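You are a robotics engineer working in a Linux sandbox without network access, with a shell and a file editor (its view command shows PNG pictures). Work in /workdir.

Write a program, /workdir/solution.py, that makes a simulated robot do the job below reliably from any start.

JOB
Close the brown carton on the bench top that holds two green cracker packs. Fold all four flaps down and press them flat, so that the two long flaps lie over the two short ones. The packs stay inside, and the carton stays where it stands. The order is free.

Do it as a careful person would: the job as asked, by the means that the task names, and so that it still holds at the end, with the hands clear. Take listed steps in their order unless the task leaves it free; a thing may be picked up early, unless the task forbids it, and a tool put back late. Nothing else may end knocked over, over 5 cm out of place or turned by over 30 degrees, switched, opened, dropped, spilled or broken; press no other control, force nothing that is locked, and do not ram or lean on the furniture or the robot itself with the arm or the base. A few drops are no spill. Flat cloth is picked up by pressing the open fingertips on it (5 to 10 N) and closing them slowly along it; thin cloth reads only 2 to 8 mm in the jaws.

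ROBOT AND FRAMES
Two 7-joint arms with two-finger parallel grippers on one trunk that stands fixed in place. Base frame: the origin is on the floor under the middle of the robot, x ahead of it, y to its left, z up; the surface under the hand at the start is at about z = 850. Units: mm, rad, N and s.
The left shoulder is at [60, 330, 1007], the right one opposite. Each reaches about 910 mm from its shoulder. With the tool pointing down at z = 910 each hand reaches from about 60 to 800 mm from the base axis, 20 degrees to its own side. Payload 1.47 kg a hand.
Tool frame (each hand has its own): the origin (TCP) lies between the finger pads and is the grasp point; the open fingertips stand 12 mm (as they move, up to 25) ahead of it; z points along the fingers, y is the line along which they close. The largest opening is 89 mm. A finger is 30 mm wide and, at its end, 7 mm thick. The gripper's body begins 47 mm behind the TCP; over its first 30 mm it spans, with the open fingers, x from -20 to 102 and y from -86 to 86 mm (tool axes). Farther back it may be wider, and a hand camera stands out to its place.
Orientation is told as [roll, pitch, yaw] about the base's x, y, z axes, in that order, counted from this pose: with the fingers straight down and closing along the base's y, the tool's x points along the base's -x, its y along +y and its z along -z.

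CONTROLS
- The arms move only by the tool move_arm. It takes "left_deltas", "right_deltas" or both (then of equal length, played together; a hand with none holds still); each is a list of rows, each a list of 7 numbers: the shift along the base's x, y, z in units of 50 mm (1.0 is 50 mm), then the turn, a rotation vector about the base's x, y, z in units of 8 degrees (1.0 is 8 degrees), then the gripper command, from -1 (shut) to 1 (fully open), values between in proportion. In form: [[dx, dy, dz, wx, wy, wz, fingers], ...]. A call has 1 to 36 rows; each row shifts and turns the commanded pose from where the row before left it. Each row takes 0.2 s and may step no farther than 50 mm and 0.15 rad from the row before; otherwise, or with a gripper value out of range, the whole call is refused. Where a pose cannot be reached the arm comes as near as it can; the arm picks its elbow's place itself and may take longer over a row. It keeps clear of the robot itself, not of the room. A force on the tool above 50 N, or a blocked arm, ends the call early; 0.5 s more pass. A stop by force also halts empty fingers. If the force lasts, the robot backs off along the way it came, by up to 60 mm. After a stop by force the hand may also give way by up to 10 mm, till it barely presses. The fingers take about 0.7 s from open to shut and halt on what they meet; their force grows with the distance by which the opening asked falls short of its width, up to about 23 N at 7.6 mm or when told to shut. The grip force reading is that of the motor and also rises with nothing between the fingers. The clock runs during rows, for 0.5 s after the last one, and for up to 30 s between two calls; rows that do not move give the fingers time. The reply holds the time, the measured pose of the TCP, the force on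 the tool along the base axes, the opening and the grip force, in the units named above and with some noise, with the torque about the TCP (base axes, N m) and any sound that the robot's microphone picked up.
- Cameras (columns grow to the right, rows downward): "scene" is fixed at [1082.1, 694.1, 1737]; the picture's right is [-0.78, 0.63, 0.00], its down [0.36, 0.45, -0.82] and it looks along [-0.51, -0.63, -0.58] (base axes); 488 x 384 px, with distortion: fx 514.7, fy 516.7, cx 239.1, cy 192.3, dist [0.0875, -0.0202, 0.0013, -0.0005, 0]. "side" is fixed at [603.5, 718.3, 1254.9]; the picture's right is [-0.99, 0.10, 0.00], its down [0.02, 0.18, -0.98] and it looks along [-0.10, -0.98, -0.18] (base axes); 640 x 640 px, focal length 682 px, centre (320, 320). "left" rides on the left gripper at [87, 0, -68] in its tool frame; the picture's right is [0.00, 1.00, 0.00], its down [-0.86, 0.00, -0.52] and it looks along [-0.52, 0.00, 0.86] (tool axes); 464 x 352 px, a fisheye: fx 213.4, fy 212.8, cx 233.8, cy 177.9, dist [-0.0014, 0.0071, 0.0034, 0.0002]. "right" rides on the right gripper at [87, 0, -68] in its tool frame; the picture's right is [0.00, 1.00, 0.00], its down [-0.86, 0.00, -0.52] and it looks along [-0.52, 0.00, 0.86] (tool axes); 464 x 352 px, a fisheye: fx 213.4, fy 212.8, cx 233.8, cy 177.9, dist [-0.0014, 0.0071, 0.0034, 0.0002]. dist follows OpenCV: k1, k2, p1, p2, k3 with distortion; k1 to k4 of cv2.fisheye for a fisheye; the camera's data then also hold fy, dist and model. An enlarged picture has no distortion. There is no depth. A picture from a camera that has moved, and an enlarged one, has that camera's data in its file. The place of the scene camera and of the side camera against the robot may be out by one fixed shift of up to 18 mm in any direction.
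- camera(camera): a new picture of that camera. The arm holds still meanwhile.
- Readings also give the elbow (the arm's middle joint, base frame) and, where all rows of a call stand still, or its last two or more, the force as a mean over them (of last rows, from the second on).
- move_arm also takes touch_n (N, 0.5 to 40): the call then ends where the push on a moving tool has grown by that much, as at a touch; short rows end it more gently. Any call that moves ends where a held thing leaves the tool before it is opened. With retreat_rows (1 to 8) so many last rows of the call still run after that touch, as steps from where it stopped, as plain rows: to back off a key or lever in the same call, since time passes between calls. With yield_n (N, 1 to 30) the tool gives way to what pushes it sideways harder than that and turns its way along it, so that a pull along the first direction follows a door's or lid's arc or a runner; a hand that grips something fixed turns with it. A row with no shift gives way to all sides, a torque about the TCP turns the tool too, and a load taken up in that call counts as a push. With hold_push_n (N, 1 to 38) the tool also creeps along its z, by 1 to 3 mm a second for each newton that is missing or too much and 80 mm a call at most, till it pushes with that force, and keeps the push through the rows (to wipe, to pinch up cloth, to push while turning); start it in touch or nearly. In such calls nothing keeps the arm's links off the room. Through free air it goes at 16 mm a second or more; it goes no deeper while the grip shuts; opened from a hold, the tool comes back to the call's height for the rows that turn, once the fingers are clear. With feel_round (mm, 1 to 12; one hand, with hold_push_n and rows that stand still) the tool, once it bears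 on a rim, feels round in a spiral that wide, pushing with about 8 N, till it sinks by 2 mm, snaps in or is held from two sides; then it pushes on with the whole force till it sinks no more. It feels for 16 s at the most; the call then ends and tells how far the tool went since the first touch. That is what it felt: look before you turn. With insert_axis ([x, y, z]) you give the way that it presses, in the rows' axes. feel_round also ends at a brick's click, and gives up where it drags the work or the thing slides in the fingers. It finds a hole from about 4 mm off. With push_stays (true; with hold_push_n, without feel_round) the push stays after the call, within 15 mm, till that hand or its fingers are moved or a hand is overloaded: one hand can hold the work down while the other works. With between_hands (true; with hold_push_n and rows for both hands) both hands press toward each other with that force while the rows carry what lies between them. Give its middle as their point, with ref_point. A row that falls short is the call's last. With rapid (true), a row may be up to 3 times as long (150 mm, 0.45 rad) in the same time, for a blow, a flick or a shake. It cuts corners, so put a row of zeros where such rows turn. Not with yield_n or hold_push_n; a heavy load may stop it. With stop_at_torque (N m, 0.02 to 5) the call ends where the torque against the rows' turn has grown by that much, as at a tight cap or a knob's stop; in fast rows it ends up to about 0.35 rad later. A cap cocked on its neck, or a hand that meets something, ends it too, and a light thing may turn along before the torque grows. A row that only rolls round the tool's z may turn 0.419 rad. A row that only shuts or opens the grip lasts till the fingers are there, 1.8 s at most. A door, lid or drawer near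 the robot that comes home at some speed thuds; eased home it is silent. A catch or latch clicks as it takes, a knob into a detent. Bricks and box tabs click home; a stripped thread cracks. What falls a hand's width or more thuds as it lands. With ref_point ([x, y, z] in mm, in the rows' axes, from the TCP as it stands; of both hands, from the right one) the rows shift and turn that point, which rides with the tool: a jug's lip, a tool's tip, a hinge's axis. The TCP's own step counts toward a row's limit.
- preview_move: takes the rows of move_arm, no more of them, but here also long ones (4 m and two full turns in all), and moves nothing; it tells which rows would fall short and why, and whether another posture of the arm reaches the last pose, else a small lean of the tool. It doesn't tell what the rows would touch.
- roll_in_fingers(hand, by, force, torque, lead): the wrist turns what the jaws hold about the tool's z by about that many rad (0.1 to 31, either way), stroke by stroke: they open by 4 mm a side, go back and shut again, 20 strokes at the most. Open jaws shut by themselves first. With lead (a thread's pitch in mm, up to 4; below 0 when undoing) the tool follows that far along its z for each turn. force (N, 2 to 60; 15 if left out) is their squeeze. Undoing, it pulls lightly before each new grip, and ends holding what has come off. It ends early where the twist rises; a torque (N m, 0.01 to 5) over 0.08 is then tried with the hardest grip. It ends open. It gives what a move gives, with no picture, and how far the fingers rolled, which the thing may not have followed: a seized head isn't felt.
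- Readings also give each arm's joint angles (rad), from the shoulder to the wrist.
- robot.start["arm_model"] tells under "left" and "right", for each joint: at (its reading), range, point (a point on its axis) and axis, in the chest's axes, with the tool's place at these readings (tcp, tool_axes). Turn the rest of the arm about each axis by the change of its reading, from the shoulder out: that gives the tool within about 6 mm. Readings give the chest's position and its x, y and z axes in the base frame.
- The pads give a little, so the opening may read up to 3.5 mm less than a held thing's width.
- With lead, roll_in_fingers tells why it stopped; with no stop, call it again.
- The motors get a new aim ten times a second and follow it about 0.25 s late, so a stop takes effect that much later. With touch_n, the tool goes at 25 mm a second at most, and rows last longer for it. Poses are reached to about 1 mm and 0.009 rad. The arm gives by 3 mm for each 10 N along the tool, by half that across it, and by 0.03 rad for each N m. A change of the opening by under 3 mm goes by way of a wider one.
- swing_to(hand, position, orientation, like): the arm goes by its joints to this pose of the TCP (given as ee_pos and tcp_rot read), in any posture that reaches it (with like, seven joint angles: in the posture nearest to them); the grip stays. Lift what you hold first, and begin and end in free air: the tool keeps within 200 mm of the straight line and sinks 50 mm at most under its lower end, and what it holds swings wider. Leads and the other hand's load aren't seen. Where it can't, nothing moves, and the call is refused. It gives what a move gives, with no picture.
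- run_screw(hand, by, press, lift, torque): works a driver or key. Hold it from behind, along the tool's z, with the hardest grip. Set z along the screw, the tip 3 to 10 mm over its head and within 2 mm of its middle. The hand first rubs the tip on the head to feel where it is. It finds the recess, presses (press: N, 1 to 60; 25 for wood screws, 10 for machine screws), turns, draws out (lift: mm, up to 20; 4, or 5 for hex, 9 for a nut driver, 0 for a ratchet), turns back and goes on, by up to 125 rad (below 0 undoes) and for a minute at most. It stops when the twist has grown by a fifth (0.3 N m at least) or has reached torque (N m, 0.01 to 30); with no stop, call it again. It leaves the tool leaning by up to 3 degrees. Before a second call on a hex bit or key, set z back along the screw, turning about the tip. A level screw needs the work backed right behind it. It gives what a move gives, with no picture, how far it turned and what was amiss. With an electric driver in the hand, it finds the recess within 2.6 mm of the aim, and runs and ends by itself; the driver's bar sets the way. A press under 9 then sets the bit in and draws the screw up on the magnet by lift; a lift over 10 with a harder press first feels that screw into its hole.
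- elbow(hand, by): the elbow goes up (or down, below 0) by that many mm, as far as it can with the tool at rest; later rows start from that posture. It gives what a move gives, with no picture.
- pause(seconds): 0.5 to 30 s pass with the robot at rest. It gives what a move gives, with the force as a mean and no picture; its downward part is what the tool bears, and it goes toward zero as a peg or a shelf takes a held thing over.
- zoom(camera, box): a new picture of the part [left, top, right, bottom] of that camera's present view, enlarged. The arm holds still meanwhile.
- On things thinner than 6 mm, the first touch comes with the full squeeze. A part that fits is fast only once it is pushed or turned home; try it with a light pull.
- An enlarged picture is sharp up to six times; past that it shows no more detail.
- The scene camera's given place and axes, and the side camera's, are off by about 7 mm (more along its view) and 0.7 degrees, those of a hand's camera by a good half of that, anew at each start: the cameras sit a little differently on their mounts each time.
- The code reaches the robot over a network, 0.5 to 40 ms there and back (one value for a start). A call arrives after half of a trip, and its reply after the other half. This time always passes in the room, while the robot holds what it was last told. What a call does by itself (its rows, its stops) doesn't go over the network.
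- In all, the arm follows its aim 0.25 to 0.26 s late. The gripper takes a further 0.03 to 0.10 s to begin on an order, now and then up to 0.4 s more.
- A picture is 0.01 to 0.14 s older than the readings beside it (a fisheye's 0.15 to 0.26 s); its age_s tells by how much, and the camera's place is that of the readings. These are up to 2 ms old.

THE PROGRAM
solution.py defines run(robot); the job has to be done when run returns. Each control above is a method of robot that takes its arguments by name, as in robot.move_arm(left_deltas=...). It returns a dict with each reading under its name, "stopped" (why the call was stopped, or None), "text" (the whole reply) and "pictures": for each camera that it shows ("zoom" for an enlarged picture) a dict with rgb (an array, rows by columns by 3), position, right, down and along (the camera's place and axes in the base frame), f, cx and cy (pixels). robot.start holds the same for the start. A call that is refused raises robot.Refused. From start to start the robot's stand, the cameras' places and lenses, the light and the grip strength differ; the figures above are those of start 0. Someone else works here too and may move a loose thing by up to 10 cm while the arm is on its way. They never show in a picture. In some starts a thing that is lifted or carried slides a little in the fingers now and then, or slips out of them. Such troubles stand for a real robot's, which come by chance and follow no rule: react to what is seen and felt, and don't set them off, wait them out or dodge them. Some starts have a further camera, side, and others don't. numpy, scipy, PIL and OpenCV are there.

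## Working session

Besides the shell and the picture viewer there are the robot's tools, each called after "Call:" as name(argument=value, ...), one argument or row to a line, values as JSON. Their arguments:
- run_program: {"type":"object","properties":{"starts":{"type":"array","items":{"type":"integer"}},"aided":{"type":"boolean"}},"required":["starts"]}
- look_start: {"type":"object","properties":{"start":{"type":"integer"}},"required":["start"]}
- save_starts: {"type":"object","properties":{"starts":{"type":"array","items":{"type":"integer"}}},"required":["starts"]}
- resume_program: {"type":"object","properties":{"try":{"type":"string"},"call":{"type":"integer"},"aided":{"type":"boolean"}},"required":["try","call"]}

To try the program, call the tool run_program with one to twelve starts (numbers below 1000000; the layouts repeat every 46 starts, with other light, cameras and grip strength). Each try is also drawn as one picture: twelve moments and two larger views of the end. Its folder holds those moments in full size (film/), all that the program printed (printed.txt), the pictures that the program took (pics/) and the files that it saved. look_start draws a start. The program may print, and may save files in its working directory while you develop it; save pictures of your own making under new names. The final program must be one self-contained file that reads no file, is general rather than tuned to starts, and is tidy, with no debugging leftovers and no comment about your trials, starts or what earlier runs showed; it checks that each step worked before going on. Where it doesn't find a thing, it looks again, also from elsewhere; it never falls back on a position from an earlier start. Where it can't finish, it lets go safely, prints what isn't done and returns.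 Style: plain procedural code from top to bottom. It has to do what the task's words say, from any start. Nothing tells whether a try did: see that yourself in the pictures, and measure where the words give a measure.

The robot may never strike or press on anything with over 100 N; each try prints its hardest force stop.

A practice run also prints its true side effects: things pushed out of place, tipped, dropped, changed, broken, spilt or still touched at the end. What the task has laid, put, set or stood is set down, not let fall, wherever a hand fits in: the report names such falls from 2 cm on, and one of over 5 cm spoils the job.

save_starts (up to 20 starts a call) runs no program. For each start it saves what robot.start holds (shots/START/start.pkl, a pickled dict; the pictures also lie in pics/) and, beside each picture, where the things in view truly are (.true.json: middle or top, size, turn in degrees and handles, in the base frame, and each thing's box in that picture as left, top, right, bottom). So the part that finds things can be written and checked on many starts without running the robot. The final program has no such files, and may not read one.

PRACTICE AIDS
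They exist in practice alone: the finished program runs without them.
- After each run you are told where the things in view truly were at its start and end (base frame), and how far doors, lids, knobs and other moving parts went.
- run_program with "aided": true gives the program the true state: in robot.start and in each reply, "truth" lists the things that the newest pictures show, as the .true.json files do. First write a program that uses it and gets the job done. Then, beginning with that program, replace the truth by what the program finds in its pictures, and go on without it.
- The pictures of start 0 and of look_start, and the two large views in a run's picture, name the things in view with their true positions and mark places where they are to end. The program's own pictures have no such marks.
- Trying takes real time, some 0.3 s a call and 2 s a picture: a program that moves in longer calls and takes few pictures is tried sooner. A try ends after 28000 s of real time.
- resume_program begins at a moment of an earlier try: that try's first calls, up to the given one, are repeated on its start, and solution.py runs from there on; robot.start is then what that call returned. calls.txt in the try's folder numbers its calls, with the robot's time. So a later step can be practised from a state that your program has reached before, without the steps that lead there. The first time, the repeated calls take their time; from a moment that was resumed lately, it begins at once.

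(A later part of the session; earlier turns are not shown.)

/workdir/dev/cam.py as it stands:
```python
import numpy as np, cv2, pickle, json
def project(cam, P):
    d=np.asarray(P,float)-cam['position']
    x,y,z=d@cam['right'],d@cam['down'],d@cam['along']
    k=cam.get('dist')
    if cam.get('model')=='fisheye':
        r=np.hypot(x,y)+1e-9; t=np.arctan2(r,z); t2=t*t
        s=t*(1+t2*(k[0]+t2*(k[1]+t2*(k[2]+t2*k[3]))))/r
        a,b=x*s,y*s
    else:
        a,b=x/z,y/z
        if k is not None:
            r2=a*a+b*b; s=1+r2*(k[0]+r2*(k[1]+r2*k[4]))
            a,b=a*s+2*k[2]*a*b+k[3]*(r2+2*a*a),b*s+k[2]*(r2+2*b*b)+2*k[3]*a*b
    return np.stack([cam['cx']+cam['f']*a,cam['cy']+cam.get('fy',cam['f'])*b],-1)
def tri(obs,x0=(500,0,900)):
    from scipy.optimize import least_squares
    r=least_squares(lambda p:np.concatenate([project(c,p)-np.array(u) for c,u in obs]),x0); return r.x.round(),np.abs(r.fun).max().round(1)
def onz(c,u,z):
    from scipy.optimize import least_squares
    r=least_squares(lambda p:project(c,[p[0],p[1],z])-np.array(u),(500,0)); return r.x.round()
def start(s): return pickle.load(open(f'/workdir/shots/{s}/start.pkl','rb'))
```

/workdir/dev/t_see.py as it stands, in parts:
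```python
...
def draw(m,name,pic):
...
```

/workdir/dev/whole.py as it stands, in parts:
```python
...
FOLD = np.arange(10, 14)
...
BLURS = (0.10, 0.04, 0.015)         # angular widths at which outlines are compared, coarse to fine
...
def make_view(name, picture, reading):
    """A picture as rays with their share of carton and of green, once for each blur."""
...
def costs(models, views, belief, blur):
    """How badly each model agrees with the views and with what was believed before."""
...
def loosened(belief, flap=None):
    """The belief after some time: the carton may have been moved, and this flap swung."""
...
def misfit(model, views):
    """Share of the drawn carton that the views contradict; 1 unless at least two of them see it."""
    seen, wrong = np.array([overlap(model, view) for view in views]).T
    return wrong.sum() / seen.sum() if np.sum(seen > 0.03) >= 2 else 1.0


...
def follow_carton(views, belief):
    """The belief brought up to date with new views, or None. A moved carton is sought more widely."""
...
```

View /workdir/dev/ends.png

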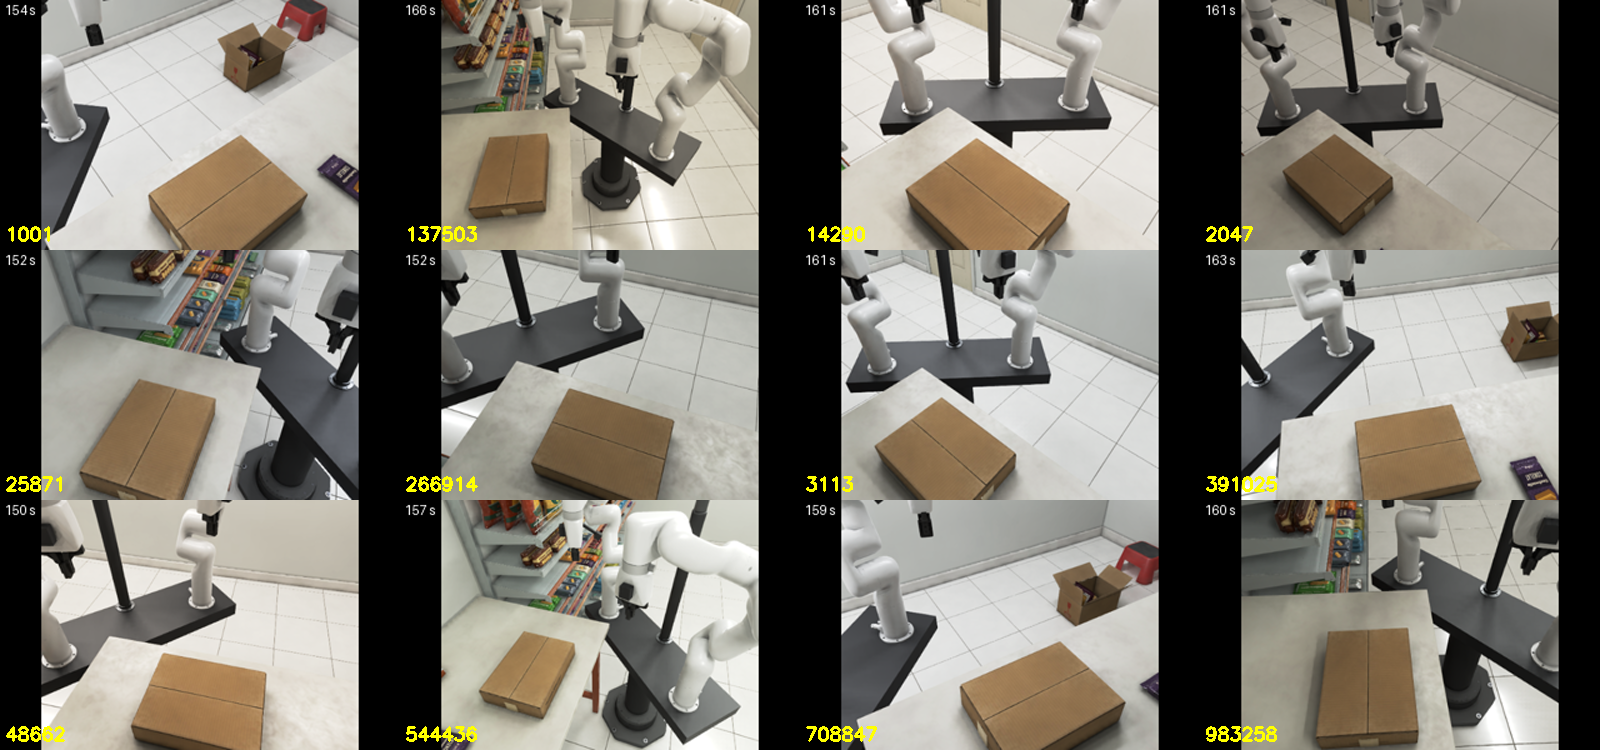

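Call:
run_program(
  starts=[777,6180,31415,57722,86403,161803,222229,333358,470011,602214,815309,999331],
)

```text
start 777: the program ran to its end; ended at 158 s after 87 calls; force stops 0; side effects: none; picture: runs/021_start777/film.png
truly, at the start (base frame, mm): spare carton left flap middle [733.0, 111.0, 983.0], turned to 7.0 degrees (shut -90.0, open 60.0); spare carton right flap middle [495.0, -127.0, 983.0], turned to 5.0 degrees (shut -90.0, open 60.0); spare carton front flap middle [502.0, 102.0, 977.0], turned to 35.2 degrees (shut -90.0, open 60.0); spare carton back flap middle [703.0, -98.0, 988.0], turned to 4.0 degrees (shut -90.0, open 60.0); cracker pack middle [566.0, -56.0, 881.0], turned -45.0 degrees; cookie pack middle [358.0, -546.0, 1092.0], turned -138.0 degrees; spare carton middle [613.0, -9.0, 886.0], turned -135.0 degrees
truly, at the end (base frame, mm): spare carton left flap middle [685.0, 63.0, 922.0], turned to -90.0 degrees (shut -90.0, open 60.0); spare carton right flap middle [543.0, -80.0, 922.0], turned to -90.0 degrees (shut -90.0, open 60.0); spare carton front flap middle [571.0, 35.0, 927.0], turned to -90.0 degrees (shut -90.0, open 60.0); spare carton back flap middle [658.0, -52.0, 927.0], turned to -90.0 degrees (shut -90.0, open 60.0); cookie pack middle [358.0, -546.0, 1092.0], turned -138.0 degrees; crisp bag middle [357.0, -592.0, 1351.0], turned -120.0 degrees; cookie pack middle [402.0, -590.0, 1092.0], turned -134.0 degrees
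truly, parts that move: spare carton left flap turns from -90 (shut) to 60 (open) degrees: 7 at the start, -90 to 7 on the way, -90 at the end; spare carton right flap turns from -90 (shut) to 60 (open) degrees: 5 at the start, -90 to 5 on the way, -90 at the end; spare carton front flap turns from -90 (shut) to 60 (open) degrees: 35.2 at the start, -90 to 35.6 on the way, -90 at the end; spare carton back flap turns from -90 (shut) to 60 (open) degrees: 4 at the start, -90 to 4.1 on the way, -90 at the end
The carton is closed, with the long flaps flat over the short ones.

start 6180: the program ran to its end; ended at 156 s after 88 calls; force stops 0; side effects: none; picture: runs/021_start6180/film.png
truly, at the start (base frame, mm): spare carton left flap middle [769.0, 146.0, 983.0], turned to 7.0 degrees (shut -90.0, open 60.0); spare carton right flap middle [530.0, -92.0, 983.0], turned to 5.0 degrees (shut -90.0, open 60.0); spare carton front flap middle [538.0, 138.0, 977.0], turned to 35.2 degrees (shut -90.0, open 60.0); spare carton back flap middle [738.0, -63.0, 988.0], turned to 4.0 degrees (shut -90.0, open 60.0)
truly, at the end (base frame, mm): spare carton left flap middle [721.0, 98.0, 922.0], turned to -90.0 degrees (shut -90.0, open 60.0); spare carton right flap middle [578.0, -45.0, 922.0], turned to -90.0 degrees (shut -90.0, open 60.0); spare carton front flap middle [606.0, 70.0, 927.0], turned to -90.0 degrees (shut -90.0, open 60.0); spare carton back flap middle [693.0, -17.0, 927.0], turned to -90.0 degrees (shut -90.0, open 60.0); cookie pack middle [394.0, -510.0, 1092.0], turned -138.0 degrees; crisp bag middle [393.0, -556.0, 1351.0], turned -120.0 degrees; cookie pack middle [437.0, -555.0, 1092.0], turned -134.0 degrees
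truly, parts that move: spare carton left flap turns from -90 (shut) to 60 (open) degrees: 7 at the start, -90 to 7 on the way, -90 at the end; spare carton right flap turns from -90 (shut) to 60 (open) degrees: 5 at the start, -90 to 5 on the way, -90 at the end; spare carton front flap turns from -90 (shut) to 60 (open) degrees: 35.2 at the start, -90 to 35.6 on the way, -90 at the end; spare carton back flap turns from -90 (shut) to 60 (open) degrees: 4 at the start, -90 to 4.1 on the way, -90 at the end
The carton is closed, with the long flaps flat over the short ones.

start 31415: the program ran to its end; ended at 161 s after 88 calls; force stops 0; side effects: none; picture: runs/021_start31415/film.png
truly, at the start (base frame, mm): spare carton left flap middle [733.0, 111.0, 983.0], turned to 7.0 degrees (shut -90.0, open 60.0); spare carton right flap middle [495.0, -127.0, 983.0], turned to 5.0 degrees (shut -90.0, open 60.0); spare carton front flap middle [502.0, 102.0, 977.0], turned to 35.2 degrees (shut -90.0, open 60.0); spare carton back flap middle [703.0, -98.0, 988.0], turned to 4.0 degrees (shut -90.0, open 60.0); cookie pack middle [358.0, -546.0, 1092.0], turned -138.0 degrees; crisp bag middle [357.0, -592.0, 1351.0], turned -120.0 degrees; cookie pack middle [402.0, -590.0, 1092.0], turned -134.0 degrees; cracker pack middle [566.0, -56.0, 881.0], turned -45.0 degrees
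truly, at the end (base frame, mm): spare carton left flap middle [685.0, 63.0, 922.0], turned to -90.0 degrees (shut -90.0, open 60.0); spare carton right flap middle [543.0, -80.0, 922.0], turned to -90.0 degrees (shut -90.0, open 60.0); spare carton front flap middle [570.0, 35.0, 927.0], turned to -90.0 degrees (shut -90.0, open 60.0); spare carton back flap middle [657.0, -52.0, 927.0], turned to -90.0 degrees (shut -90.0, open 60.0); cookie pack middle [358.0, -546.0, 1092.0], turned -138.0 degrees; crisp bag middle [357.0, -592.0, 1351.0], turned -120.0 degrees; cookie pack middle [402.0, -590.0, 1092.0], turned -134.0 degrees
truly, parts that move: spare carton left flap turns from -90 (shut) to 60 (open) degrees: 7 at the start, -90 to 7 on the way, -90 at the end; spare carton right flap turns from -90 (shut) to 60 (open) degrees: 5 at the start, -90 to 5 on the way, -90 at the end; spare carton front flap turns from -90 (shut) to 60 (open) degrees: 35.2 at the start, -90 to 35.6 on the way, -90 at the end; spare carton back flap turns from -90 (shut) to 60 (open) degrees: 4 at the start, -90 to 4.1 on the way, -90 at the end
The carton is closed, with the long flaps flat over the short ones.

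start 57722: the program ran to its end; ended at 161 s after 88 calls; force stops 0; side effects: none; picture: runs/021_start57722/film.png
truly, at the start (base frame, mm): spare carton left flap middle [733.0, 111.0, 983.0], turned to 7.0 degrees (shut -90.0, open 60.0); spare carton right flap middle [495.0, -127.0, 983.0], turned to 5.0 degrees (shut -90.0, open 60.0); spare carton front flap middle [502.0, 102.0, 977.0], turned to 35.2 degrees (shut -90.0, open 60.0); spare carton back flap middle [703.0, -98.0, 988.0], turned to 4.0 degrees (shut -90.0, open 60.0); cookie pack middle [358.0, -546.0, 1092.0], turned -138.0 degrees; cracker pack middle [566.0, -56.0, 881.0], turned -45.0 degrees; crisp bag middle [357.0, -592.0, 1351.0], turned -120.0 degrees; cookie pack middle [402.0, -590.0, 1092.0], turned -134.0 degrees
truly, at the end (base frame, mm): spare carton left flap middle [685.0, 63.0, 922.0], turned to -90.0 degrees (shut -90.0, open 60.0); spare carton right flap middle [543.0, -80.0, 922.0], turned to -90.0 degrees (shut -90.0, open 60.0); spare carton front flap middle [571.0, 35.0, 927.0], turned to -90.0 degrees (shut -90.0, open 60.0); spare carton back flap middle [658.0, -52.0, 927.0], turned to -90.0 degrees (shut -90.0, open 60.0); cookie pack middle [358.0, -546.0, 1092.0], turned -138.0 degrees; crisp bag middle [357.0, -592.0, 1351.0], turned -120.0 degrees; cookie pack middle [402.0, -590.0, 1092.0], turned -134.0 degrees
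truly, parts that move: spare carton left flap turns from -90 (shut) to 60 (open) degrees: 7 at the start, -90 to 7 on the way, -90 at the end; spare carton right flap turns from -90 (shut) to 60 (open) degrees: 5 at the start, -90 to 5 on the way, -90 at the end; spare carton front flap turns from -90 (shut) to 60 (open) degrees: 35.2 at the start, -90 to 35.6 on the way, -90 at the end; spare carton back flap turns from -90 (shut) to 60 (open) degrees: 4 at the start, -90 to 4.1 on the way, -90 at the end
The carton is closed, with the long flaps flat over the short ones.

start 86403: the program ran to its end; ended at 159 s after 87 calls; force stops 0; side effects: none; picture: runs/021_start86403/film.png
truly, at the start (base frame, mm): spare carton left flap middle [769.0, 76.0, 983.0], turned to 7.0 degrees (shut -90.0, open 60.0); spare carton right flap middle [530.0, -162.0, 983.0], turned to 5.0 degrees (shut -90.0, open 60.0); spare carton front flap middle [538.0, 67.0, 977.0], turned to 35.2 degrees (shut -90.0, open 60.0); spare carton back flap middle [738.0, -133.0, 988.0], turned to 4.0 degrees (shut -90.0, open 60.0); cracker pack middle [601.0, -92.0, 881.0], turned -45.0 degrees; cookie pack middle [394.0, -581.0, 1092.0], turned -138.0 degrees
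truly, at the end (base frame, mm): spare carton left flap middle [721.0, 27.0, 922.0], turned to -90.0 degrees (shut -90.0, open 60.0); spare carton right flap middle [578.0, -115.0, 922.0], turned to -90.0 degrees (shut -90.0, open 60.0); spare carton front flap middle [606.0, 0.0, 927.0], turned to -90.0 degrees (shut -90.0, open 60.0); spare carton back flap middle [693.0, -87.0, 927.0], turned to -90.0 degrees (shut -90.0, open 60.0); cookie pack middle [394.0, -581.0, 1092.0], turned -138.0 degrees; crisp bag middle [393.0, -627.0, 1351.0], turned -120.0 degrees
truly, parts that move: spare carton left flap turns from -90 (shut) to 60 (open) degrees: 7 at the start, -90 to 7 on the way, -90 at the end; spare carton right flap turns from -90 (shut) to 60 (open) degrees: 5 at the start, -90 to 5 on the way, -90 at the end; spare carton front flap turns from -90 (shut) to 60 (open) degrees: 35.2 at the start, -90 to 35.6 on the way, -90 at the end; spare carton back flap turns from -90 (shut) to 60 (open) degrees: 4 at the start, -90 to 4.1 on the way, -90 at the end
The carton is closed, with the long flaps flat over the short ones.

start 161803: the program ran to its end; ended at 145 s after 87 calls; force stops 0; side effects: none; picture: runs/021_start161803/film.png
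truly, at the start (base frame, mm): spare carton left flap middle [769.0, 76.0, 983.0], turned to 7.0 degrees (shut -90.0, open 60.0); spare carton right flap middle [530.0, -162.0, 983.0], turned to 5.0 degrees (shut -90.0, open 60.0); spare carton front flap middle [538.0, 67.0, 977.0], turned to 35.2 degrees (shut -90.0, open 60.0); spare carton back flap middle [738.0, -133.0, 988.0], turned to 4.0 degrees (shut -90.0, open 60.0); cookie pack middle [394.0, -581.0, 1092.0], turned -138.0 degrees
truly, at the end (base frame, mm): spare carton left flap middle [721.0, 27.0, 922.0], turned to -90.0 degrees (shut -90.0, open 60.0); spare carton right flap middle [578.0, -115.0, 922.0], turned to -90.0 degrees (shut -90.0, open 60.0); spare carton front flap middle [606.0, 0.0, 927.0], turned to -90.0 degrees (shut -90.0, open 60.0); spare carton back flap middle [693.0, -87.0, 927.0], turned to -90.0 degrees (shut -90.0, open 60.0); cookie pack middle [394.0, -581.0, 1092.0], turned -138.0 degrees; crisp bag middle [393.0, -627.0, 1351.0], turned -120.0 degrees
truly, parts that move: spare carton left flap turns from -90 (shut) to 60 (open) degrees: 7 at the start, -90 to 7 on the way, -90 at the end; spare carton right flap turns from -90 (shut) to 60 (open) degrees: 5 at the start, -90 to 5 on the way, -90 at the end; spare carton front flap turns from -90 (shut) to 60 (open) degrees: 35.2 at the start, -90 to 35.6 on the way, -90 at the end; spare carton back flap turns from -90 (shut) to 60 (open) degrees: 4 at the start, -90 to 4.1 on the way, -90 at the end
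The carton is closed, with the long flaps flat over the short ones.

start 222229: the program ran to its end; ended at 145 s after 87 calls; force stops 0; side effects: none; picture: runs/021_start222229/film.png
truly, at the start (base frame, mm): spare carton left flap middle [769.0, 76.0, 983.0], turned to 7.0 degrees (shut -90.0, open 60.0); spare carton right flap middle [530.0, -162.0, 983.0], turned to 5.0 degrees (shut -90.0, open 60.0); spare carton front flap middle [538.0, 67.0, 977.0], turned to 35.2 degrees (shut -90.0, open 60.0); spare carton back flap middle [738.0, -133.0, 988.0], turned to 4.0 degrees (shut -90.0, open 60.0)
truly, at the end (base frame, mm): spare carton left flap middle [721.0, 27.0, 922.0], turned to -90.0 degrees (shut -90.0, open 60.0); spare carton right flap middle [578.0, -115.0, 922.0], turned to -90.0 degrees (shut -90.0, open 60.0); spare carton front flap middle [606.0, -1.0, 927.0], turned to -90.0 degrees (shut -90.0, open 60.0); spare carton back flap middle [693.0, -87.0, 927.0], turned to -90.0 degrees (shut -90.0, open 60.0); cookie pack middle [394.0, -581.0, 1092.0], turned -138.0 degrees; crisp bag middle [393.0, -627.0, 1351.0], turned -120.0 degrees
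truly, parts that move: spare carton left flap turns from -90 (shut) to 60 (open) degrees: 7 at the start, -90 to 7 on the way, -90 at the end; spare carton right flap turns from -90 (shut) to 60 (open) degrees: 5 at the start, -90 to 5 on the way, -90 at the end; spare carton front flap turns from -90 (shut) to 60 (open) degrees: 35.2 at the start, -90 to 35.6 on the way, -90 at the end; spare carton back flap turns from -90 (shut) to 60 (open) degrees: 4 at the start, -90 to 4.1 on the way, -90 at the end
The carton is closed, with the long flaps flat over the short ones.

start 333358: the program ran to its end; ended at 151 s after 89 calls; force stops 0; side effects: none; picture: runs/021_start333358/film.png
truly, at the start (base frame, mm): spare carton left flap middle [733.0, 111.0, 983.0], turned to 7.0 degrees (shut -90.0, open 60.0); spare carton right flap middle [495.0, -127.0, 983.0], turned to 5.0 degrees (shut -90.0, open 60.0); spare carton front flap middle [502.0, 102.0, 977.0], turned to 35.2 degrees (shut -90.0, open 60.0); spare carton back flap middle [703.0, -98.0, 988.0], turned to 4.0 degrees (shut -90.0, open 60.0); cookie pack middle [358.0, -546.0, 1092.0], turned -138.0 degrees; cracker pack middle [566.0, -57.0, 881.0], turned -45.0 degrees; crisp bag middle [357.0, -592.0, 1351.0], turned -120.0 degrees; spare carton middle [613.0, -9.0, 886.0], turned -135.0 degrees; cracker pack middle [665.0, 42.0, 881.0], turned -45.0 degrees
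truly, at the end (base frame, mm): spare carton left flap middle [685.0, 63.0, 922.0], turned to -90.0 degrees (shut -90.0, open 60.0); spare carton right flap middle [543.0, -80.0, 922.0], turned to -90.0 degrees (shut -90.0, open 60.0); spare carton front flap middle [570.0, 35.0, 927.0], turned to -90.0 degrees (shut -90.0, open 60.0); spare carton back flap middle [657.0, -52.0, 927.0], turned to -90.0 degrees (shut -90.0, open 60.0); cookie pack middle [358.0, -546.0, 1092.0], turned -138.0 degrees; crisp bag middle [357.0, -592.0, 1351.0], turned -120.0 degrees; cookie pack middle [402.0, -590.0, 1092.0], turned -134.0 degrees
truly, parts that move: spare carton left flap turns from -90 (shut) to 60 (open) degrees: 7 at the start, -90 to 7 on the way, -90 at the end; spare carton right flap turns from -90 (shut) to 60 (open) degrees: 5 at the start, -90 to 5 on the way, -90 at the end; spare carton front flap turns from -90 (shut) to 60 (open) degrees: 35.2 at the start, -90 to 35.6 on the way, -90 at the end; spare carton back flap turns from -90 (shut) to 60 (open) degrees: 4 at the start, -90 to 4.1 on the way, -90 at the end
The carton is closed, with the long flaps flat over the short ones.

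start 470011: the program ran to its end; ended at 153 s after 88 calls; force stops 0; side effects: none; picture: runs/021_start470011/film.png
truly, at the start (base frame, mm): spare carton left flap middle [733.0, 111.0, 983.0], turned to 7.0 degrees (shut -90.0, open 60.0); spare carton right flap middle [495.0, -127.0, 983.0], turned to 5.0 degrees (shut -90.0, open 60.0); spare carton front flap middle [502.0, 102.0, 977.0], turned to 35.2 degrees (shut -90.0, open 60.0); spare carton back flap middle [703.0, -98.0, 988.0], turned to 4.0 degrees (shut -90.0, open 60.0); cracker pack middle [566.0, -56.0, 881.0], turned -45.0 degrees; cookie pack middle [358.0, -546.0, 1092.0], turned -138.0 degrees; spare carton middle [613.0, -9.0, 886.0], turned -135.0 degrees; cracker pack middle [665.0, 43.0, 881.0], turned -45.0 degrees
truly, at the end (base frame, mm): spare carton left flap middle [685.0, 63.0, 922.0], turned to -90.0 degrees (shut -90.0, open 60.0); spare carton right flap middle [543.0, -80.0, 922.0], turned to -90.0 degrees (shut -90.0, open 60.0); spare carton front flap middle [571.0, 35.0, 927.0], turned to -90.0 degrees (shut -90.0, open 60.0); spare carton back flap middle [658.0, -52.0, 927.0], turned to -90.0 degrees (shut -90.0, open 60.0); cookie pack middle [358.0, -546.0, 1092.0], turned -138.0 degrees; crisp bag middle [357.0, -592.0, 1351.0], turned -120.0 degrees; cookie pack middle [402.0, -590.0, 1092.0], turned -134.0 degrees
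truly, parts that move: spare carton left flap turns from -90 (shut) to 60 (open) degrees: 7 at the start, -90 to 7 on the way, -90 at the end; spare carton right flap turns from -90 (shut) to 60 (open) degrees: 5 at the start, -90 to 5 on the way, -90 at the end; spare carton front flap turns from -90 (shut) to 60 (open) degrees: 35.2 at the start, -90 to 35.6 on the way, -90 at the end; spare carton back flap turns from -90 (shut) to 60 (open) degrees: 4 at the start, -90 to 4.1 on the way, -90 at the end
The carton is closed, with the long flaps flat over the short ones.

start 602214: the program ran to its end; ended at 152 s after 89 calls; force stops 0; side effects: none; picture: runs/021_start602214/film.png
truly, at the start (base frame, mm): spare carton left flap middle [769.0, 146.0, 983.0], turned to 7.0 degrees (shut -90.0, open 60.0); spare carton right flap middle [530.0, -92.0, 983.0], turned to 5.0 degrees (shut -90.0, open 60.0); spare carton front flap middle [538.0, 138.0, 977.0], turned to 35.2 degrees (shut -90.0, open 60.0); spare carton back flap middle [738.0, -63.0, 988.0], turned to 4.0 degrees (shut -90.0, open 60.0); cookie pack middle [394.0, -510.0, 1092.0], turned -138.0 degrees; cracker pack middle [601.0, -21.0, 881.0], turned -45.0 degrees; crisp bag middle [393.0, -556.0, 1351.0], turned -120.0 degrees; cookie pack middle [437.0, -555.0, 1092.0], turned -134.0 degrees
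truly, at the end (base frame, mm): spare carton left flap middle [721.0, 98.0, 922.0], turned to -90.0 degrees (shut -90.0, open 60.0); spare carton right flap middle [578.0, -45.0, 922.0], turned to -90.0 degrees (shut -90.0, open 60.0); spare carton front flap middle [606.0, 70.0, 927.0], turned to -90.0 degrees (shut -90.0, open 60.0); spare carton back flap middle [693.0, -17.0, 927.0], turned to -90.0 degrees (shut -90.0, open 60.0); cookie pack middle [394.0, -510.0, 1092.0], turned -138.0 degrees; crisp bag middle [393.0, -556.0, 1351.0], turned -120.0 degrees; cookie pack middle [437.0, -555.0, 1092.0], turned -134.0 degrees
truly, parts that move: spare carton left flap turns from -90 (shut) to 60 (open) degrees: 7 at the start, -90 to 7 on the way, -90 at the end; spare carton right flap turns from -90 (shut) to 60 (open) degrees: 5 at the start, -90 to 5 on the way, -90 at the end; spare carton front flap turns from -90 (shut) to 60 (open) degrees: 35.2 at the start, -90 to 35.6 on the way, -90 at the end; spare carton back flap turns from -90 (shut) to 60 (open) degrees: 4 at the start, -90 to 4.1 on the way, -90 at the end
The carton is closed, with the long flaps flat over the short ones.

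start 815309: the program ran to its end; ended at 193 s after 112 calls; force stops 0; side effects: none; picture: runs/021_start815309/film.png
truly, at the start (base frame, mm): spare carton left flap middle [733.0, 111.0, 983.0], turned to 7.0 degrees (shut -90.0, open 60.0); spare carton right flap middle [495.0, -127.0, 983.0], turned to 5.0 degrees (shut -90.0, open 60.0); spare carton front flap middle [502.0, 102.0, 977.0], turned to 35.2 degrees (shut -90.0, open 60.0); spare carton back flap middle [703.0, -98.0, 988.0], turned to 4.0 degrees (shut -90.0, open 60.0); cookie pack middle [358.0, -546.0, 1092.0], turned -138.0 degrees; cracker pack middle [566.0, -56.0, 881.0], turned -45.0 degrees; cookie pack middle [402.0, -590.0, 1092.0], turned -134.0 degrees
truly, at the end (base frame, mm): spare carton left flap middle [686.0, 63.0, 922.0], turned to -90.0 degrees (shut -90.0, open 60.0); spare carton right flap middle [543.0, -80.0, 922.0], turned to -90.0 degrees (shut -90.0, open 60.0); spare carton front flap middle [571.0, 35.0, 927.0], turned to -90.0 degrees (shut -90.0, open 60.0); spare carton back flap middle [658.0, -52.0, 927.0], turned to -90.0 degrees (shut -90.0, open 60.0); cookie pack middle [358.0, -546.0, 1092.0], turned -138.0 degrees; crisp bag middle [357.0, -592.0, 1351.0], turned -120.0 degrees; cookie pack middle [402.0, -590.0, 1092.0], turned -134.0 degrees
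truly, parts that move: spare carton left flap turns from -90 (shut) to 60 (open) degrees: 7 at the start, -90 to 7 on the way, -90 at the end; spare carton right flap turns from -90 (shut) to 60 (open) degrees: 5 at the start, -90 to 5 on the way, -90 at the end; spare carton front flap turns from -90 (shut) to 60 (open) degrees: 35.2 at the start, -90 to 35.6 on the way, -90 at the end; spare carton back flap turns from -90 (shut) to 60 (open) degrees: 4 at the start, -90 to 4.1 on the way, -90 at the end
The far long flap is not done yet: it did not stay down.
The carton is closed, with the long flaps flat over the short ones.

start 999331: the program ran to its end; ended at 193 s after 111 calls; force stops 0; side effects: none; picture: runs/021_start999331/film.png
truly, at the start (base frame, mm): spare carton left flap middle [769.0, 76.0, 983.0], turned to 7.0 degrees (shut -90.0, open 60.0); spare carton right flap middle [530.0, -162.0, 983.0], turned to 5.0 degrees (shut -90.0, open 60.0); spare carton front flap middle [538.0, 67.0, 977.0], turned to 35.2 degrees (shut -90.0, open 60.0); spare carton back flap middle [738.0, -133.0, 988.0], turned to 4.0 degrees (shut -90.0, open 60.0); cracker pack middle [601.0, -92.0, 881.0], turned -45.0 degrees
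truly, at the end (base frame, mm): spare carton left flap middle [721.0, 28.0, 922.0], turned to -90.0 degrees (shut -90.0, open 60.0); spare carton right flap middle [578.0, -115.0, 922.0], turned to -90.0 degrees (shut -90.0, open 60.0); spare carton front flap middle [606.0, 0.0, 927.0], turned to -90.0 degrees (shut -90.0, open 60.0); spare carton back flap middle [693.0, -87.0, 927.0], turned to -90.0 degrees (shut -90.0, open 60.0); cookie pack middle [394.0, -581.0, 1092.0], turned -138.0 degrees; crisp bag middle [393.0, -627.0, 1351.0], turned -120.0 degrees
truly, parts that move: spare carton left flap turns from -90 (shut) to 60 (open) degrees: 7 at the start, -90 to 7.1 on the way, -90 at the end; spare carton right flap turns from -90 (shut) to 60 (open) degrees: 5 at the start, -90 to 5 on the way, -90 at the end; spare carton front flap turns from -90 (shut) to 60 (open) degrees: 35.2 at the start, -90 to 35.7 on the way, -90 at the end; spare carton back flap turns from -90 (shut) to 60 (open) degrees: 4 at the start, -90 to 4.1 on the way, -90 at the end
The near short flap is not done yet: it did not stay down.
The carton is closed, with the long flaps flat over the short ones.
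```

```bash
cd /workdir; cp solution.py dev/final_v1.py; cat dev/part_see.py dev/part_act.py dev/part_dbg.py > solution.py; ls runs/021_start999331/pics | head -30 | tr '\n' ' '
```

```text
000_left.json 000_left.png 000_right.json 000_right.png 000_scene.json 000_scene.png 000_side.json 000_side.png 005_left.json 005_left.png 006_right.json 006_right.png 007_scene.json 007_scene.png 008_side.json 008_side.png 012_left.json 012_left.png 013_right.json 013_right.png 014_scene.json 014_scene.png 018_left.json 018_left.png 019_right.json 019_right.png 020_scene.json 020_scene.png 027_left.json 027_left.png 
```

Call:
run_program(
  starts=[815309,999331],
  aided=true,
)

```text
start 815309: the program ran to its end; ended at 160 s after 88 calls; force stops 0; side effects: none; picture: runs/022_start815309/film.png
truly, at the start (base frame, mm): spare carton left flap middle [733.0, 111.0, 983.0], turned to 7.0 degrees (shut -90.0, open 60.0); spare carton right flap middle [495.0, -127.0, 983.0], turned to 5.0 degrees (shut -90.0, open 60.0); spare carton front flap middle [502.0, 102.0, 977.0], turned to 35.2 degrees (shut -90.0, open 60.0); spare carton back flap middle [703.0, -98.0, 988.0], turned to 4.0 degrees (shut -90.0, open 60.0); cookie pack middle [358.0, -546.0, 1092.0], turned -138.0 degrees; cracker pack middle [566.0, -56.0, 881.0], turned -45.0 degrees; cookie pack middle [402.0, -590.0, 1092.0], turned -134.0 degrees
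truly, at the end (base frame, mm): spare carton left flap middle [685.0, 63.0, 922.0], turned to -90.0 degrees (shut -90.0, open 60.0); spare carton right flap middle [543.0, -80.0, 922.0], turned to -90.0 degrees (shut -90.0, open 60.0); spare carton front flap middle [571.0, 35.0, 927.0], turned to -90.0 degrees (shut -90.0, open 60.0); spare carton back flap middle [658.0, -52.0, 927.0], turned to -90.0 degrees (shut -90.0, open 60.0); cookie pack middle [358.0, -546.0, 1092.0], turned -138.0 degrees; crisp bag middle [357.0, -592.0, 1351.0], turned -120.0 degrees; cookie pack middle [402.0, -590.0, 1092.0], turned -134.0 degrees
truly, parts that move: spare carton left flap turns from -90 (shut) to 60 (open) degrees: 7 at the start, -90 to 7 on the way, -90 at the end; spare carton right flap turns from -90 (shut) to 60 (open) degrees: 5 at the start, -90 to 5 on the way, -90 at the end; spare carton front flap turns from -90 (shut) to 60 (open) degrees: 35.2 at the start, -90 to 35.6 on the way, -90 at the end; spare carton back flap turns from -90 (shut) to 60 (open) degrees: 4 at the start, -90 to 4.1 on the way, -90 at the end
The carton is closed, with the long flaps flat over the short ones.

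start 999331: the program ran to its end; ended at 161 s after 87 calls; force stops 0; side effects: none; picture: runs/022_start999331/film.png
truly, at the start (base frame, mm): spare carton left flap middle [769.0, 76.0, 983.0], turned to 7.0 degrees (shut -90.0, open 60.0); spare carton right flap middle [530.0, -162.0, 983.0], turned to 5.0 degrees (shut -90.0, open 60.0); spare carton front flap middle [538.0, 67.0, 977.0], turned to 35.2 degrees (shut -90.0, open 60.0); spare carton back flap middle [738.0, -133.0, 988.0], turned to 4.0 degrees (shut -90.0, open 60.0); cracker pack middle [601.0, -92.0, 881.0], turned -45.0 degrees
truly, at the end (base frame, mm): spare carton left flap middle [721.0, 27.0, 922.0], turned to -90.0 degrees (shut -90.0, open 60.0); spare carton right flap middle [578.0, -115.0, 922.0], turned to -90.0 degrees (shut -90.0, open 60.0); spare carton front flap middle [606.0, 0.0, 927.0], turned to -90.0 degrees (shut -90.0, open 60.0); spare carton back flap middle [693.0, -87.0, 927.0], turned to -90.0 degrees (shut -90.0, open 60.0); cookie pack middle [394.0, -581.0, 1092.0], turned -138.0 degrees; crisp bag middle [393.0, -627.0, 1351.0], turned -120.0 degrees
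truly, parts that move: spare carton left flap turns from -90 (shut) to 60 (open) degrees: 7 at the start, -90 to 7 on the way, -90 at the end; spare carton right flap turns from -90 (shut) to 60 (open) degrees: 5 at the start, -90 to 5 on the way, -90 at the end; spare carton front flap turns from -90 (shut) to 60 (open) degrees: 35.2 at the start, -90 to 35.6 on the way, -90 at the end; spare carton back flap turns from -90 (shut) to 60 (open) degrees: 4 at the start, -90 to 4.1 on the way, -90 at the end
The carton is closed, with the long flaps flat over the short ones.
```

```bash
cd /workdir; cp dev/final_v1.py solution.py; for s in 815309 999331; do grep "^look" runs/022_start$s/dbg.txt | sed -E 's/true \[[^]]*\]//; s/ +/ /g' | cut -c1-190; echo; done
```

```text
look 6.9 True 0.004 0.000/0.38 0.003/0.45 0.002/0.20 0.000/0.15 3.3s [7.0, 5.0, 35.2, 4.0] err [ 0.9 1.1 -0.1 1. -2.7 1.2 0.5 0. -0.5 -1.2]
look 13.8 True 0.003 0.000/0.38 0.004/1.06 0.001/0.20 2.4s [7.0, 5.0, 35.2, 4.0] err [-0.5 4. -0. -0.9 -5.1 4.5 1.4 -0. -0.3 -1.9]
look 22.0 True 0.007 0.000/0.36 0.010/1.07 0.001/0.20 2.3s [7.0, 5.0, 35.2, 4.0] err [-0.9 4.4 0. -1.9 -6. 6. 1.2 0.5 -0.3 -1.9]
look 38.5 True 0.004 0.000/0.35 0.006/1.52 0.001/0.18 7.3s [7.0, -90.0, 35.4, 4.0] err [ 1.8 4.1 -0.1 -1.4 -5.2 4.8 1. -0.7 -0.2 -1.6]
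look 52.9 True 0.003 0.000/0.91 0.002/0.45 0.002/0.08 5.6s [7.0, -90.0, 35.4, 4.0] err [ 1.4 2.4 0.1 -0.8 -4.6 1.3 -0.1 -1.6 -0.7 -0.9]
look 64.3 True 0.004 0.005/1.63 0.002/0.44 0.001/0.07 4.4s [7.0, -90.0, 35.4, 4.0] err [ 1.1 2.9 0.2 -0.8 -4.4 1.4 0.1 -1.6 -0.3 -1. ]
look 83.2 True 0.012 0.016/1.52 0.005/0.38 0.002/0.10 5.7s [-90.0, -90.0, 35.6, 4.1] err [-0.1 1.9 0.2 -1.5 -3.6 1.1 0.5 -0.1 1.2 -0.8]
look 91.7 True 0.008 0.004/0.86 0.006/0.38 0.002/0.18 2.5s [-90.0, -90.0, 35.6, 4.1] err [ 1.5 2.8 0.2 -1.8 -3.2 0.8 0.7 -0.9 -0.7 -0.6]
look 100.0 True 0.006 0.002/0.79 0.005/0.36 0.001/0.17 1.8s [-90.0, -90.0, 35.6, 4.1] err [ 0.5 2.9 0.2 -2. -3. 0.9 -0.2 -0.6 -0. -1. ]
look 118.6 True 0.007 0.007/1.20 0.001/0.26 0.003/0.14 1.9s [-90.0, -90.0, -90.0, 4.1] err [ 0.3 2.1 0.1 -1.9 -3. 0.9 0.1 -2.2 -0.3 -1. ]
look 128.3 True 0.010 0.002/0.33 0.007/0.71 0.002/0.14 1.2s [-90.0, -90.0, -90.0, 4.1] err [ 1.8 2.7 -0.1 -2.1 -2.9 0.5 0.8 -1.7 0.6 -1.9]
look 135.2 True 0.009 0.002/0.32 0.012/1.45 0.002/0.14 1.5s [-90.0, -90.0, -90.0, 4.1] err [ 2.3 2.3 0. -2.2 -2.5 0.8 0.4 -1. -0.2 -2.1]
look 151.0 True 0.009 0.004/0.23 0.005/1.01 0.003/0.12 3.1s [-90.0, -90.0, -90.0, -90.0] err [ 3.3 1. 0.2 -2.3 -2.4 0.8 1.1 -0.4 1.4 1.6]
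look 159.3 True 0.013 0.003/0.24 0.003/0.24 0.003/0.13 0.002/0.10 4.0s [-90.0, -90.0, -90.0, -90.0] err [ 1.3 2.2 0.2 -2.3 -2.4 0.7 1.4 0.5 3.1 3.5]

look 11.1 True 0.002 0.000/0.31 0.002/0.39 0.000/0.18 0.000/0.19 2.0s [7.0, 5.0, 35.2, 4.0] err [-1.6 -1.5 -0.1 -3.5 -5.1 -1.3 0. -0.4 -0.1 0.2]
look 16.6 True 0.002 0.000/0.31 0.003/1.05 0.000/0.17 2.5s [7.0, 5.0, 35.2, 4.0] err [-1.1 -0.3 -0.1 -2.7 -5.4 -1.2 0.7 -0.3 0.9 -0.6]
look 24.9 True 0.006 0.001/0.29 0.007/1.06 0.000/0.16 3.2s [7.0, 5.0, 35.2, 4.0] err [-0.8 -0.4 0.1 -2.9 -5.2 -0.8 0.4 0.8 0.8 0.1]
look 41.7 True 0.003 0.000/0.28 0.005/1.51 0.000/0.12 10.0s [7.0, -90.0, 35.4, 4.0] err [ 1.3 -0.9 -0.1 -2.4 -5.1 -1.8 0.1 -5.1 0.8 -0.4]
look 58.4 True 0.002 0.000/0.88 0.002/0.39 0.001/0.17 5.6s [7.0, -90.0, 35.4, 4.0] err [ 0.8 -0.7 -0.2 -1.7 -4.5 -0.9 -0.3 -1.9 -0.5 -1. ]
look 69.0 True 0.005 0.008/1.59 0.002/0.38 0.000/0.17 4.9s [7.0, -90.0, 35.4, 4.0] err [ 0.7 -0.1 -0.1 -1.8 -4.2 -0.6 -0.2 -1.6 -0.2 -0.2]
look 88.7 True 0.007 0.008/1.53 0.005/0.33 0.001/0.14 3.0s [-90.0, -90.0, 35.6, 4.1] err [-1.2 -0.2 -0. -2.3 -3.2 -1. 0.6 -0.1 1.2 -0.7]
look 98.0 True 0.011 0.000/0.13 0.005/0.32 0.002/0.16 2.3s [-90.0, -90.0, 35.6, 4.1] err [ 1. -0.7 0.1 -2.7 -3.1 -0.8 2.3 1.2 -1.9 0.7]
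look 106.1 True 0.003 0.000/0.04 0.000/0.31 0.002/0.16 2.3s [-90.0, -90.0, 35.6, 4.1] err [ 0.5 0.1 0.1 -2.6 -2.8 -0.9 2.4 1.5 -0.9 0.2]
look 125.0 True 0.010 0.002/0.26 0.008/0.92 0.003/0.11 3.5s [-90.0, -90.0, -90.0, 4.1] err [ 1.2 -1.2 -0. -2.9 -2.5 -1. 1.2 1. -0.8 0.7]
look 131.5 True 0.008 0.002/0.29 0.006/0.75 0.001/0.06 1.9s [-90.0, -90.0, -90.0, 4.1] err [ 0.4 -0.7 -0.2 -3.1 -2.5 -0.8 -0.1 -2. -0.3 -1.4]
look 138.4 True 0.008 0.002/0.29 0.012/1.46 0.002/0.05 1.4s [-90.0, -90.0, -90.0, 4.1] err [ 0.6 -1.2 -0.2 -3.4 -2.1 -0.4 -0.7 -1.5 -1.3 -1.6]
look 154.0 True 0.008 0.005/0.21 0.003/0.97 0.002/0.06 2.0s [-90.0, -90.0, -90.0, -90.0] err [ 2.4 -2.1 0.1 -3.4 -2.2 -0.4 -0. -0.5 1.3 1.8]
look 160.3 True 0.015 0.002/0.21 0.002/0.22 0.005/0.13 0.001/0.12 3.0s [-90.0, -90.0, -90.0, -90.0] err [ 1. -1.2 0. -3.5 -2.2 -0.3 0.2 -0.4 3.2 3.3]
```

```bash
cd /workdir/dev; cp ../solution.py whole.py; ls ../runs/021_start815309/pics | grep png | tail -24 | tr '\n' ' '; cat ../runs/021_start999331/pics/027_left.json | head -c 600; echo; cat > t_replay.py <<'EOF'
import sys,glob,pickle,json
from whole import *
from t_see import draw
np.set_printoptions(linewidth=200,suppress=True)
rows=[]
for s,k in ((999331,3),(815309,12)):
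    L=pickle.load(open(f'../runs/022_start{s}/log.pkl','rb'))
    looks=[i for i,e in enumerate(L) if e[0]=='look']
    files=sorted(glob.glob(f'../runs/021_start{s}/pics/*.png'))[4:]
    n=sum(L[i][2] for i in looks[:k]); i=looks[k]; e=L[i]
    views=[];pics=[]
    for p,f in zip(L[i-e[2]:i],files[n:]):
        pic=dict(p[2]); pic['rgb']=cv2.imread(f)[:,:,::-1].copy(); j=json.load(open(f[:-3]+'json'))
        print(f[-14:],np.round(np.array(j['position'])-pic['position'],1))
        for key in ('position','right','down','along'): pic[key]=np.array(j[key])
        views.append(make_view(p[1],pic,p[3])); pics.append((p[1],pic))
    b=follow_carton(views,loosened(e[3],e[1])); m=b[0]
    print(s,'flap',e[1],np.degrees(m[FOLD]).round(1),'sd',np.degrees(np.sqrt(np.diag(b[1]))[FOLD]).round(1),misfit(m,views))
    T=np.tile(m,(13,1)); T[:,FOLD[e[1]]]=np.radians(np.arange(60,97,3)); c=costs(T,views,loosened(e[3],e[1]),BLURS[2]); print((c-c.min()).round(1))
    rows.append(np.hstack([cv2.resize(p['rgb'][:,:,::-1],(464,352)) for n,p in pics])); rows.append(np.hstack([draw(m,n,p) for n,p in pics]))
cv2.imwrite('m1.png',np.vstack(rows))
EOF
python3 t_replay.py
```

```text
083_scene.png 087_left.png 088_right.png 089_scene.png 095_left.png 096_right.png 097_scene.png 102_left.png 103_right.png 104_scene.png 105_side.png 109_left.png 110_right.png 111_scene.png 115_left.png 116_right.png 117_scene.png 123_left.png 124_right.png 125_scene.png 128_left.png 129_right.png 130_scene.png 131_side.png {"position": [235.7, 163.3, 1313.0], "right": [-0.4799, 0.8773, 0.0027], "down": [0.7514, 0.4093, 0.5176], "along": [0.453, 0.2505, -0.8556], "f": 213.4, "cx": 233.8, "cy": 177.9, "fy": 212.8, "dist": [-0.0014, 0.0071, 0.0034, 0.0002], "model": "fisheye", "age_s": 0.177}
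s/027_left.png [ 0.6 -0.8  0.3]
/028_right.png [-0.4  0.1 -1.1]
/029_scene.png [0. 0. 0.]
999331 flap 1 [ -6.9  84.7 -34.5  -4.5] sd [ 0.9 11.6  1.2  0.8] 0.0033067952699425925
[35.6 24.5 15.6  8.5  3.5  0.9  0.2  0.1  0.   0.1  1.   3.7  8.1]
s/095_left.png [0.4 0.6 0. ]
/096_right.png [-0.1  0.7  0.3]
/097_scene.png [0. 0. 0.]
815309 flap 3 [91.1 89.8 91.2 91.3] sd [8.1 7.7 5.9 8.3] 0.009234649716987845
[202.1 185.7 165.4 142.2 116.2  89.6  63.3  38.4  17.7   5.    0.2   0.    0.2]
```

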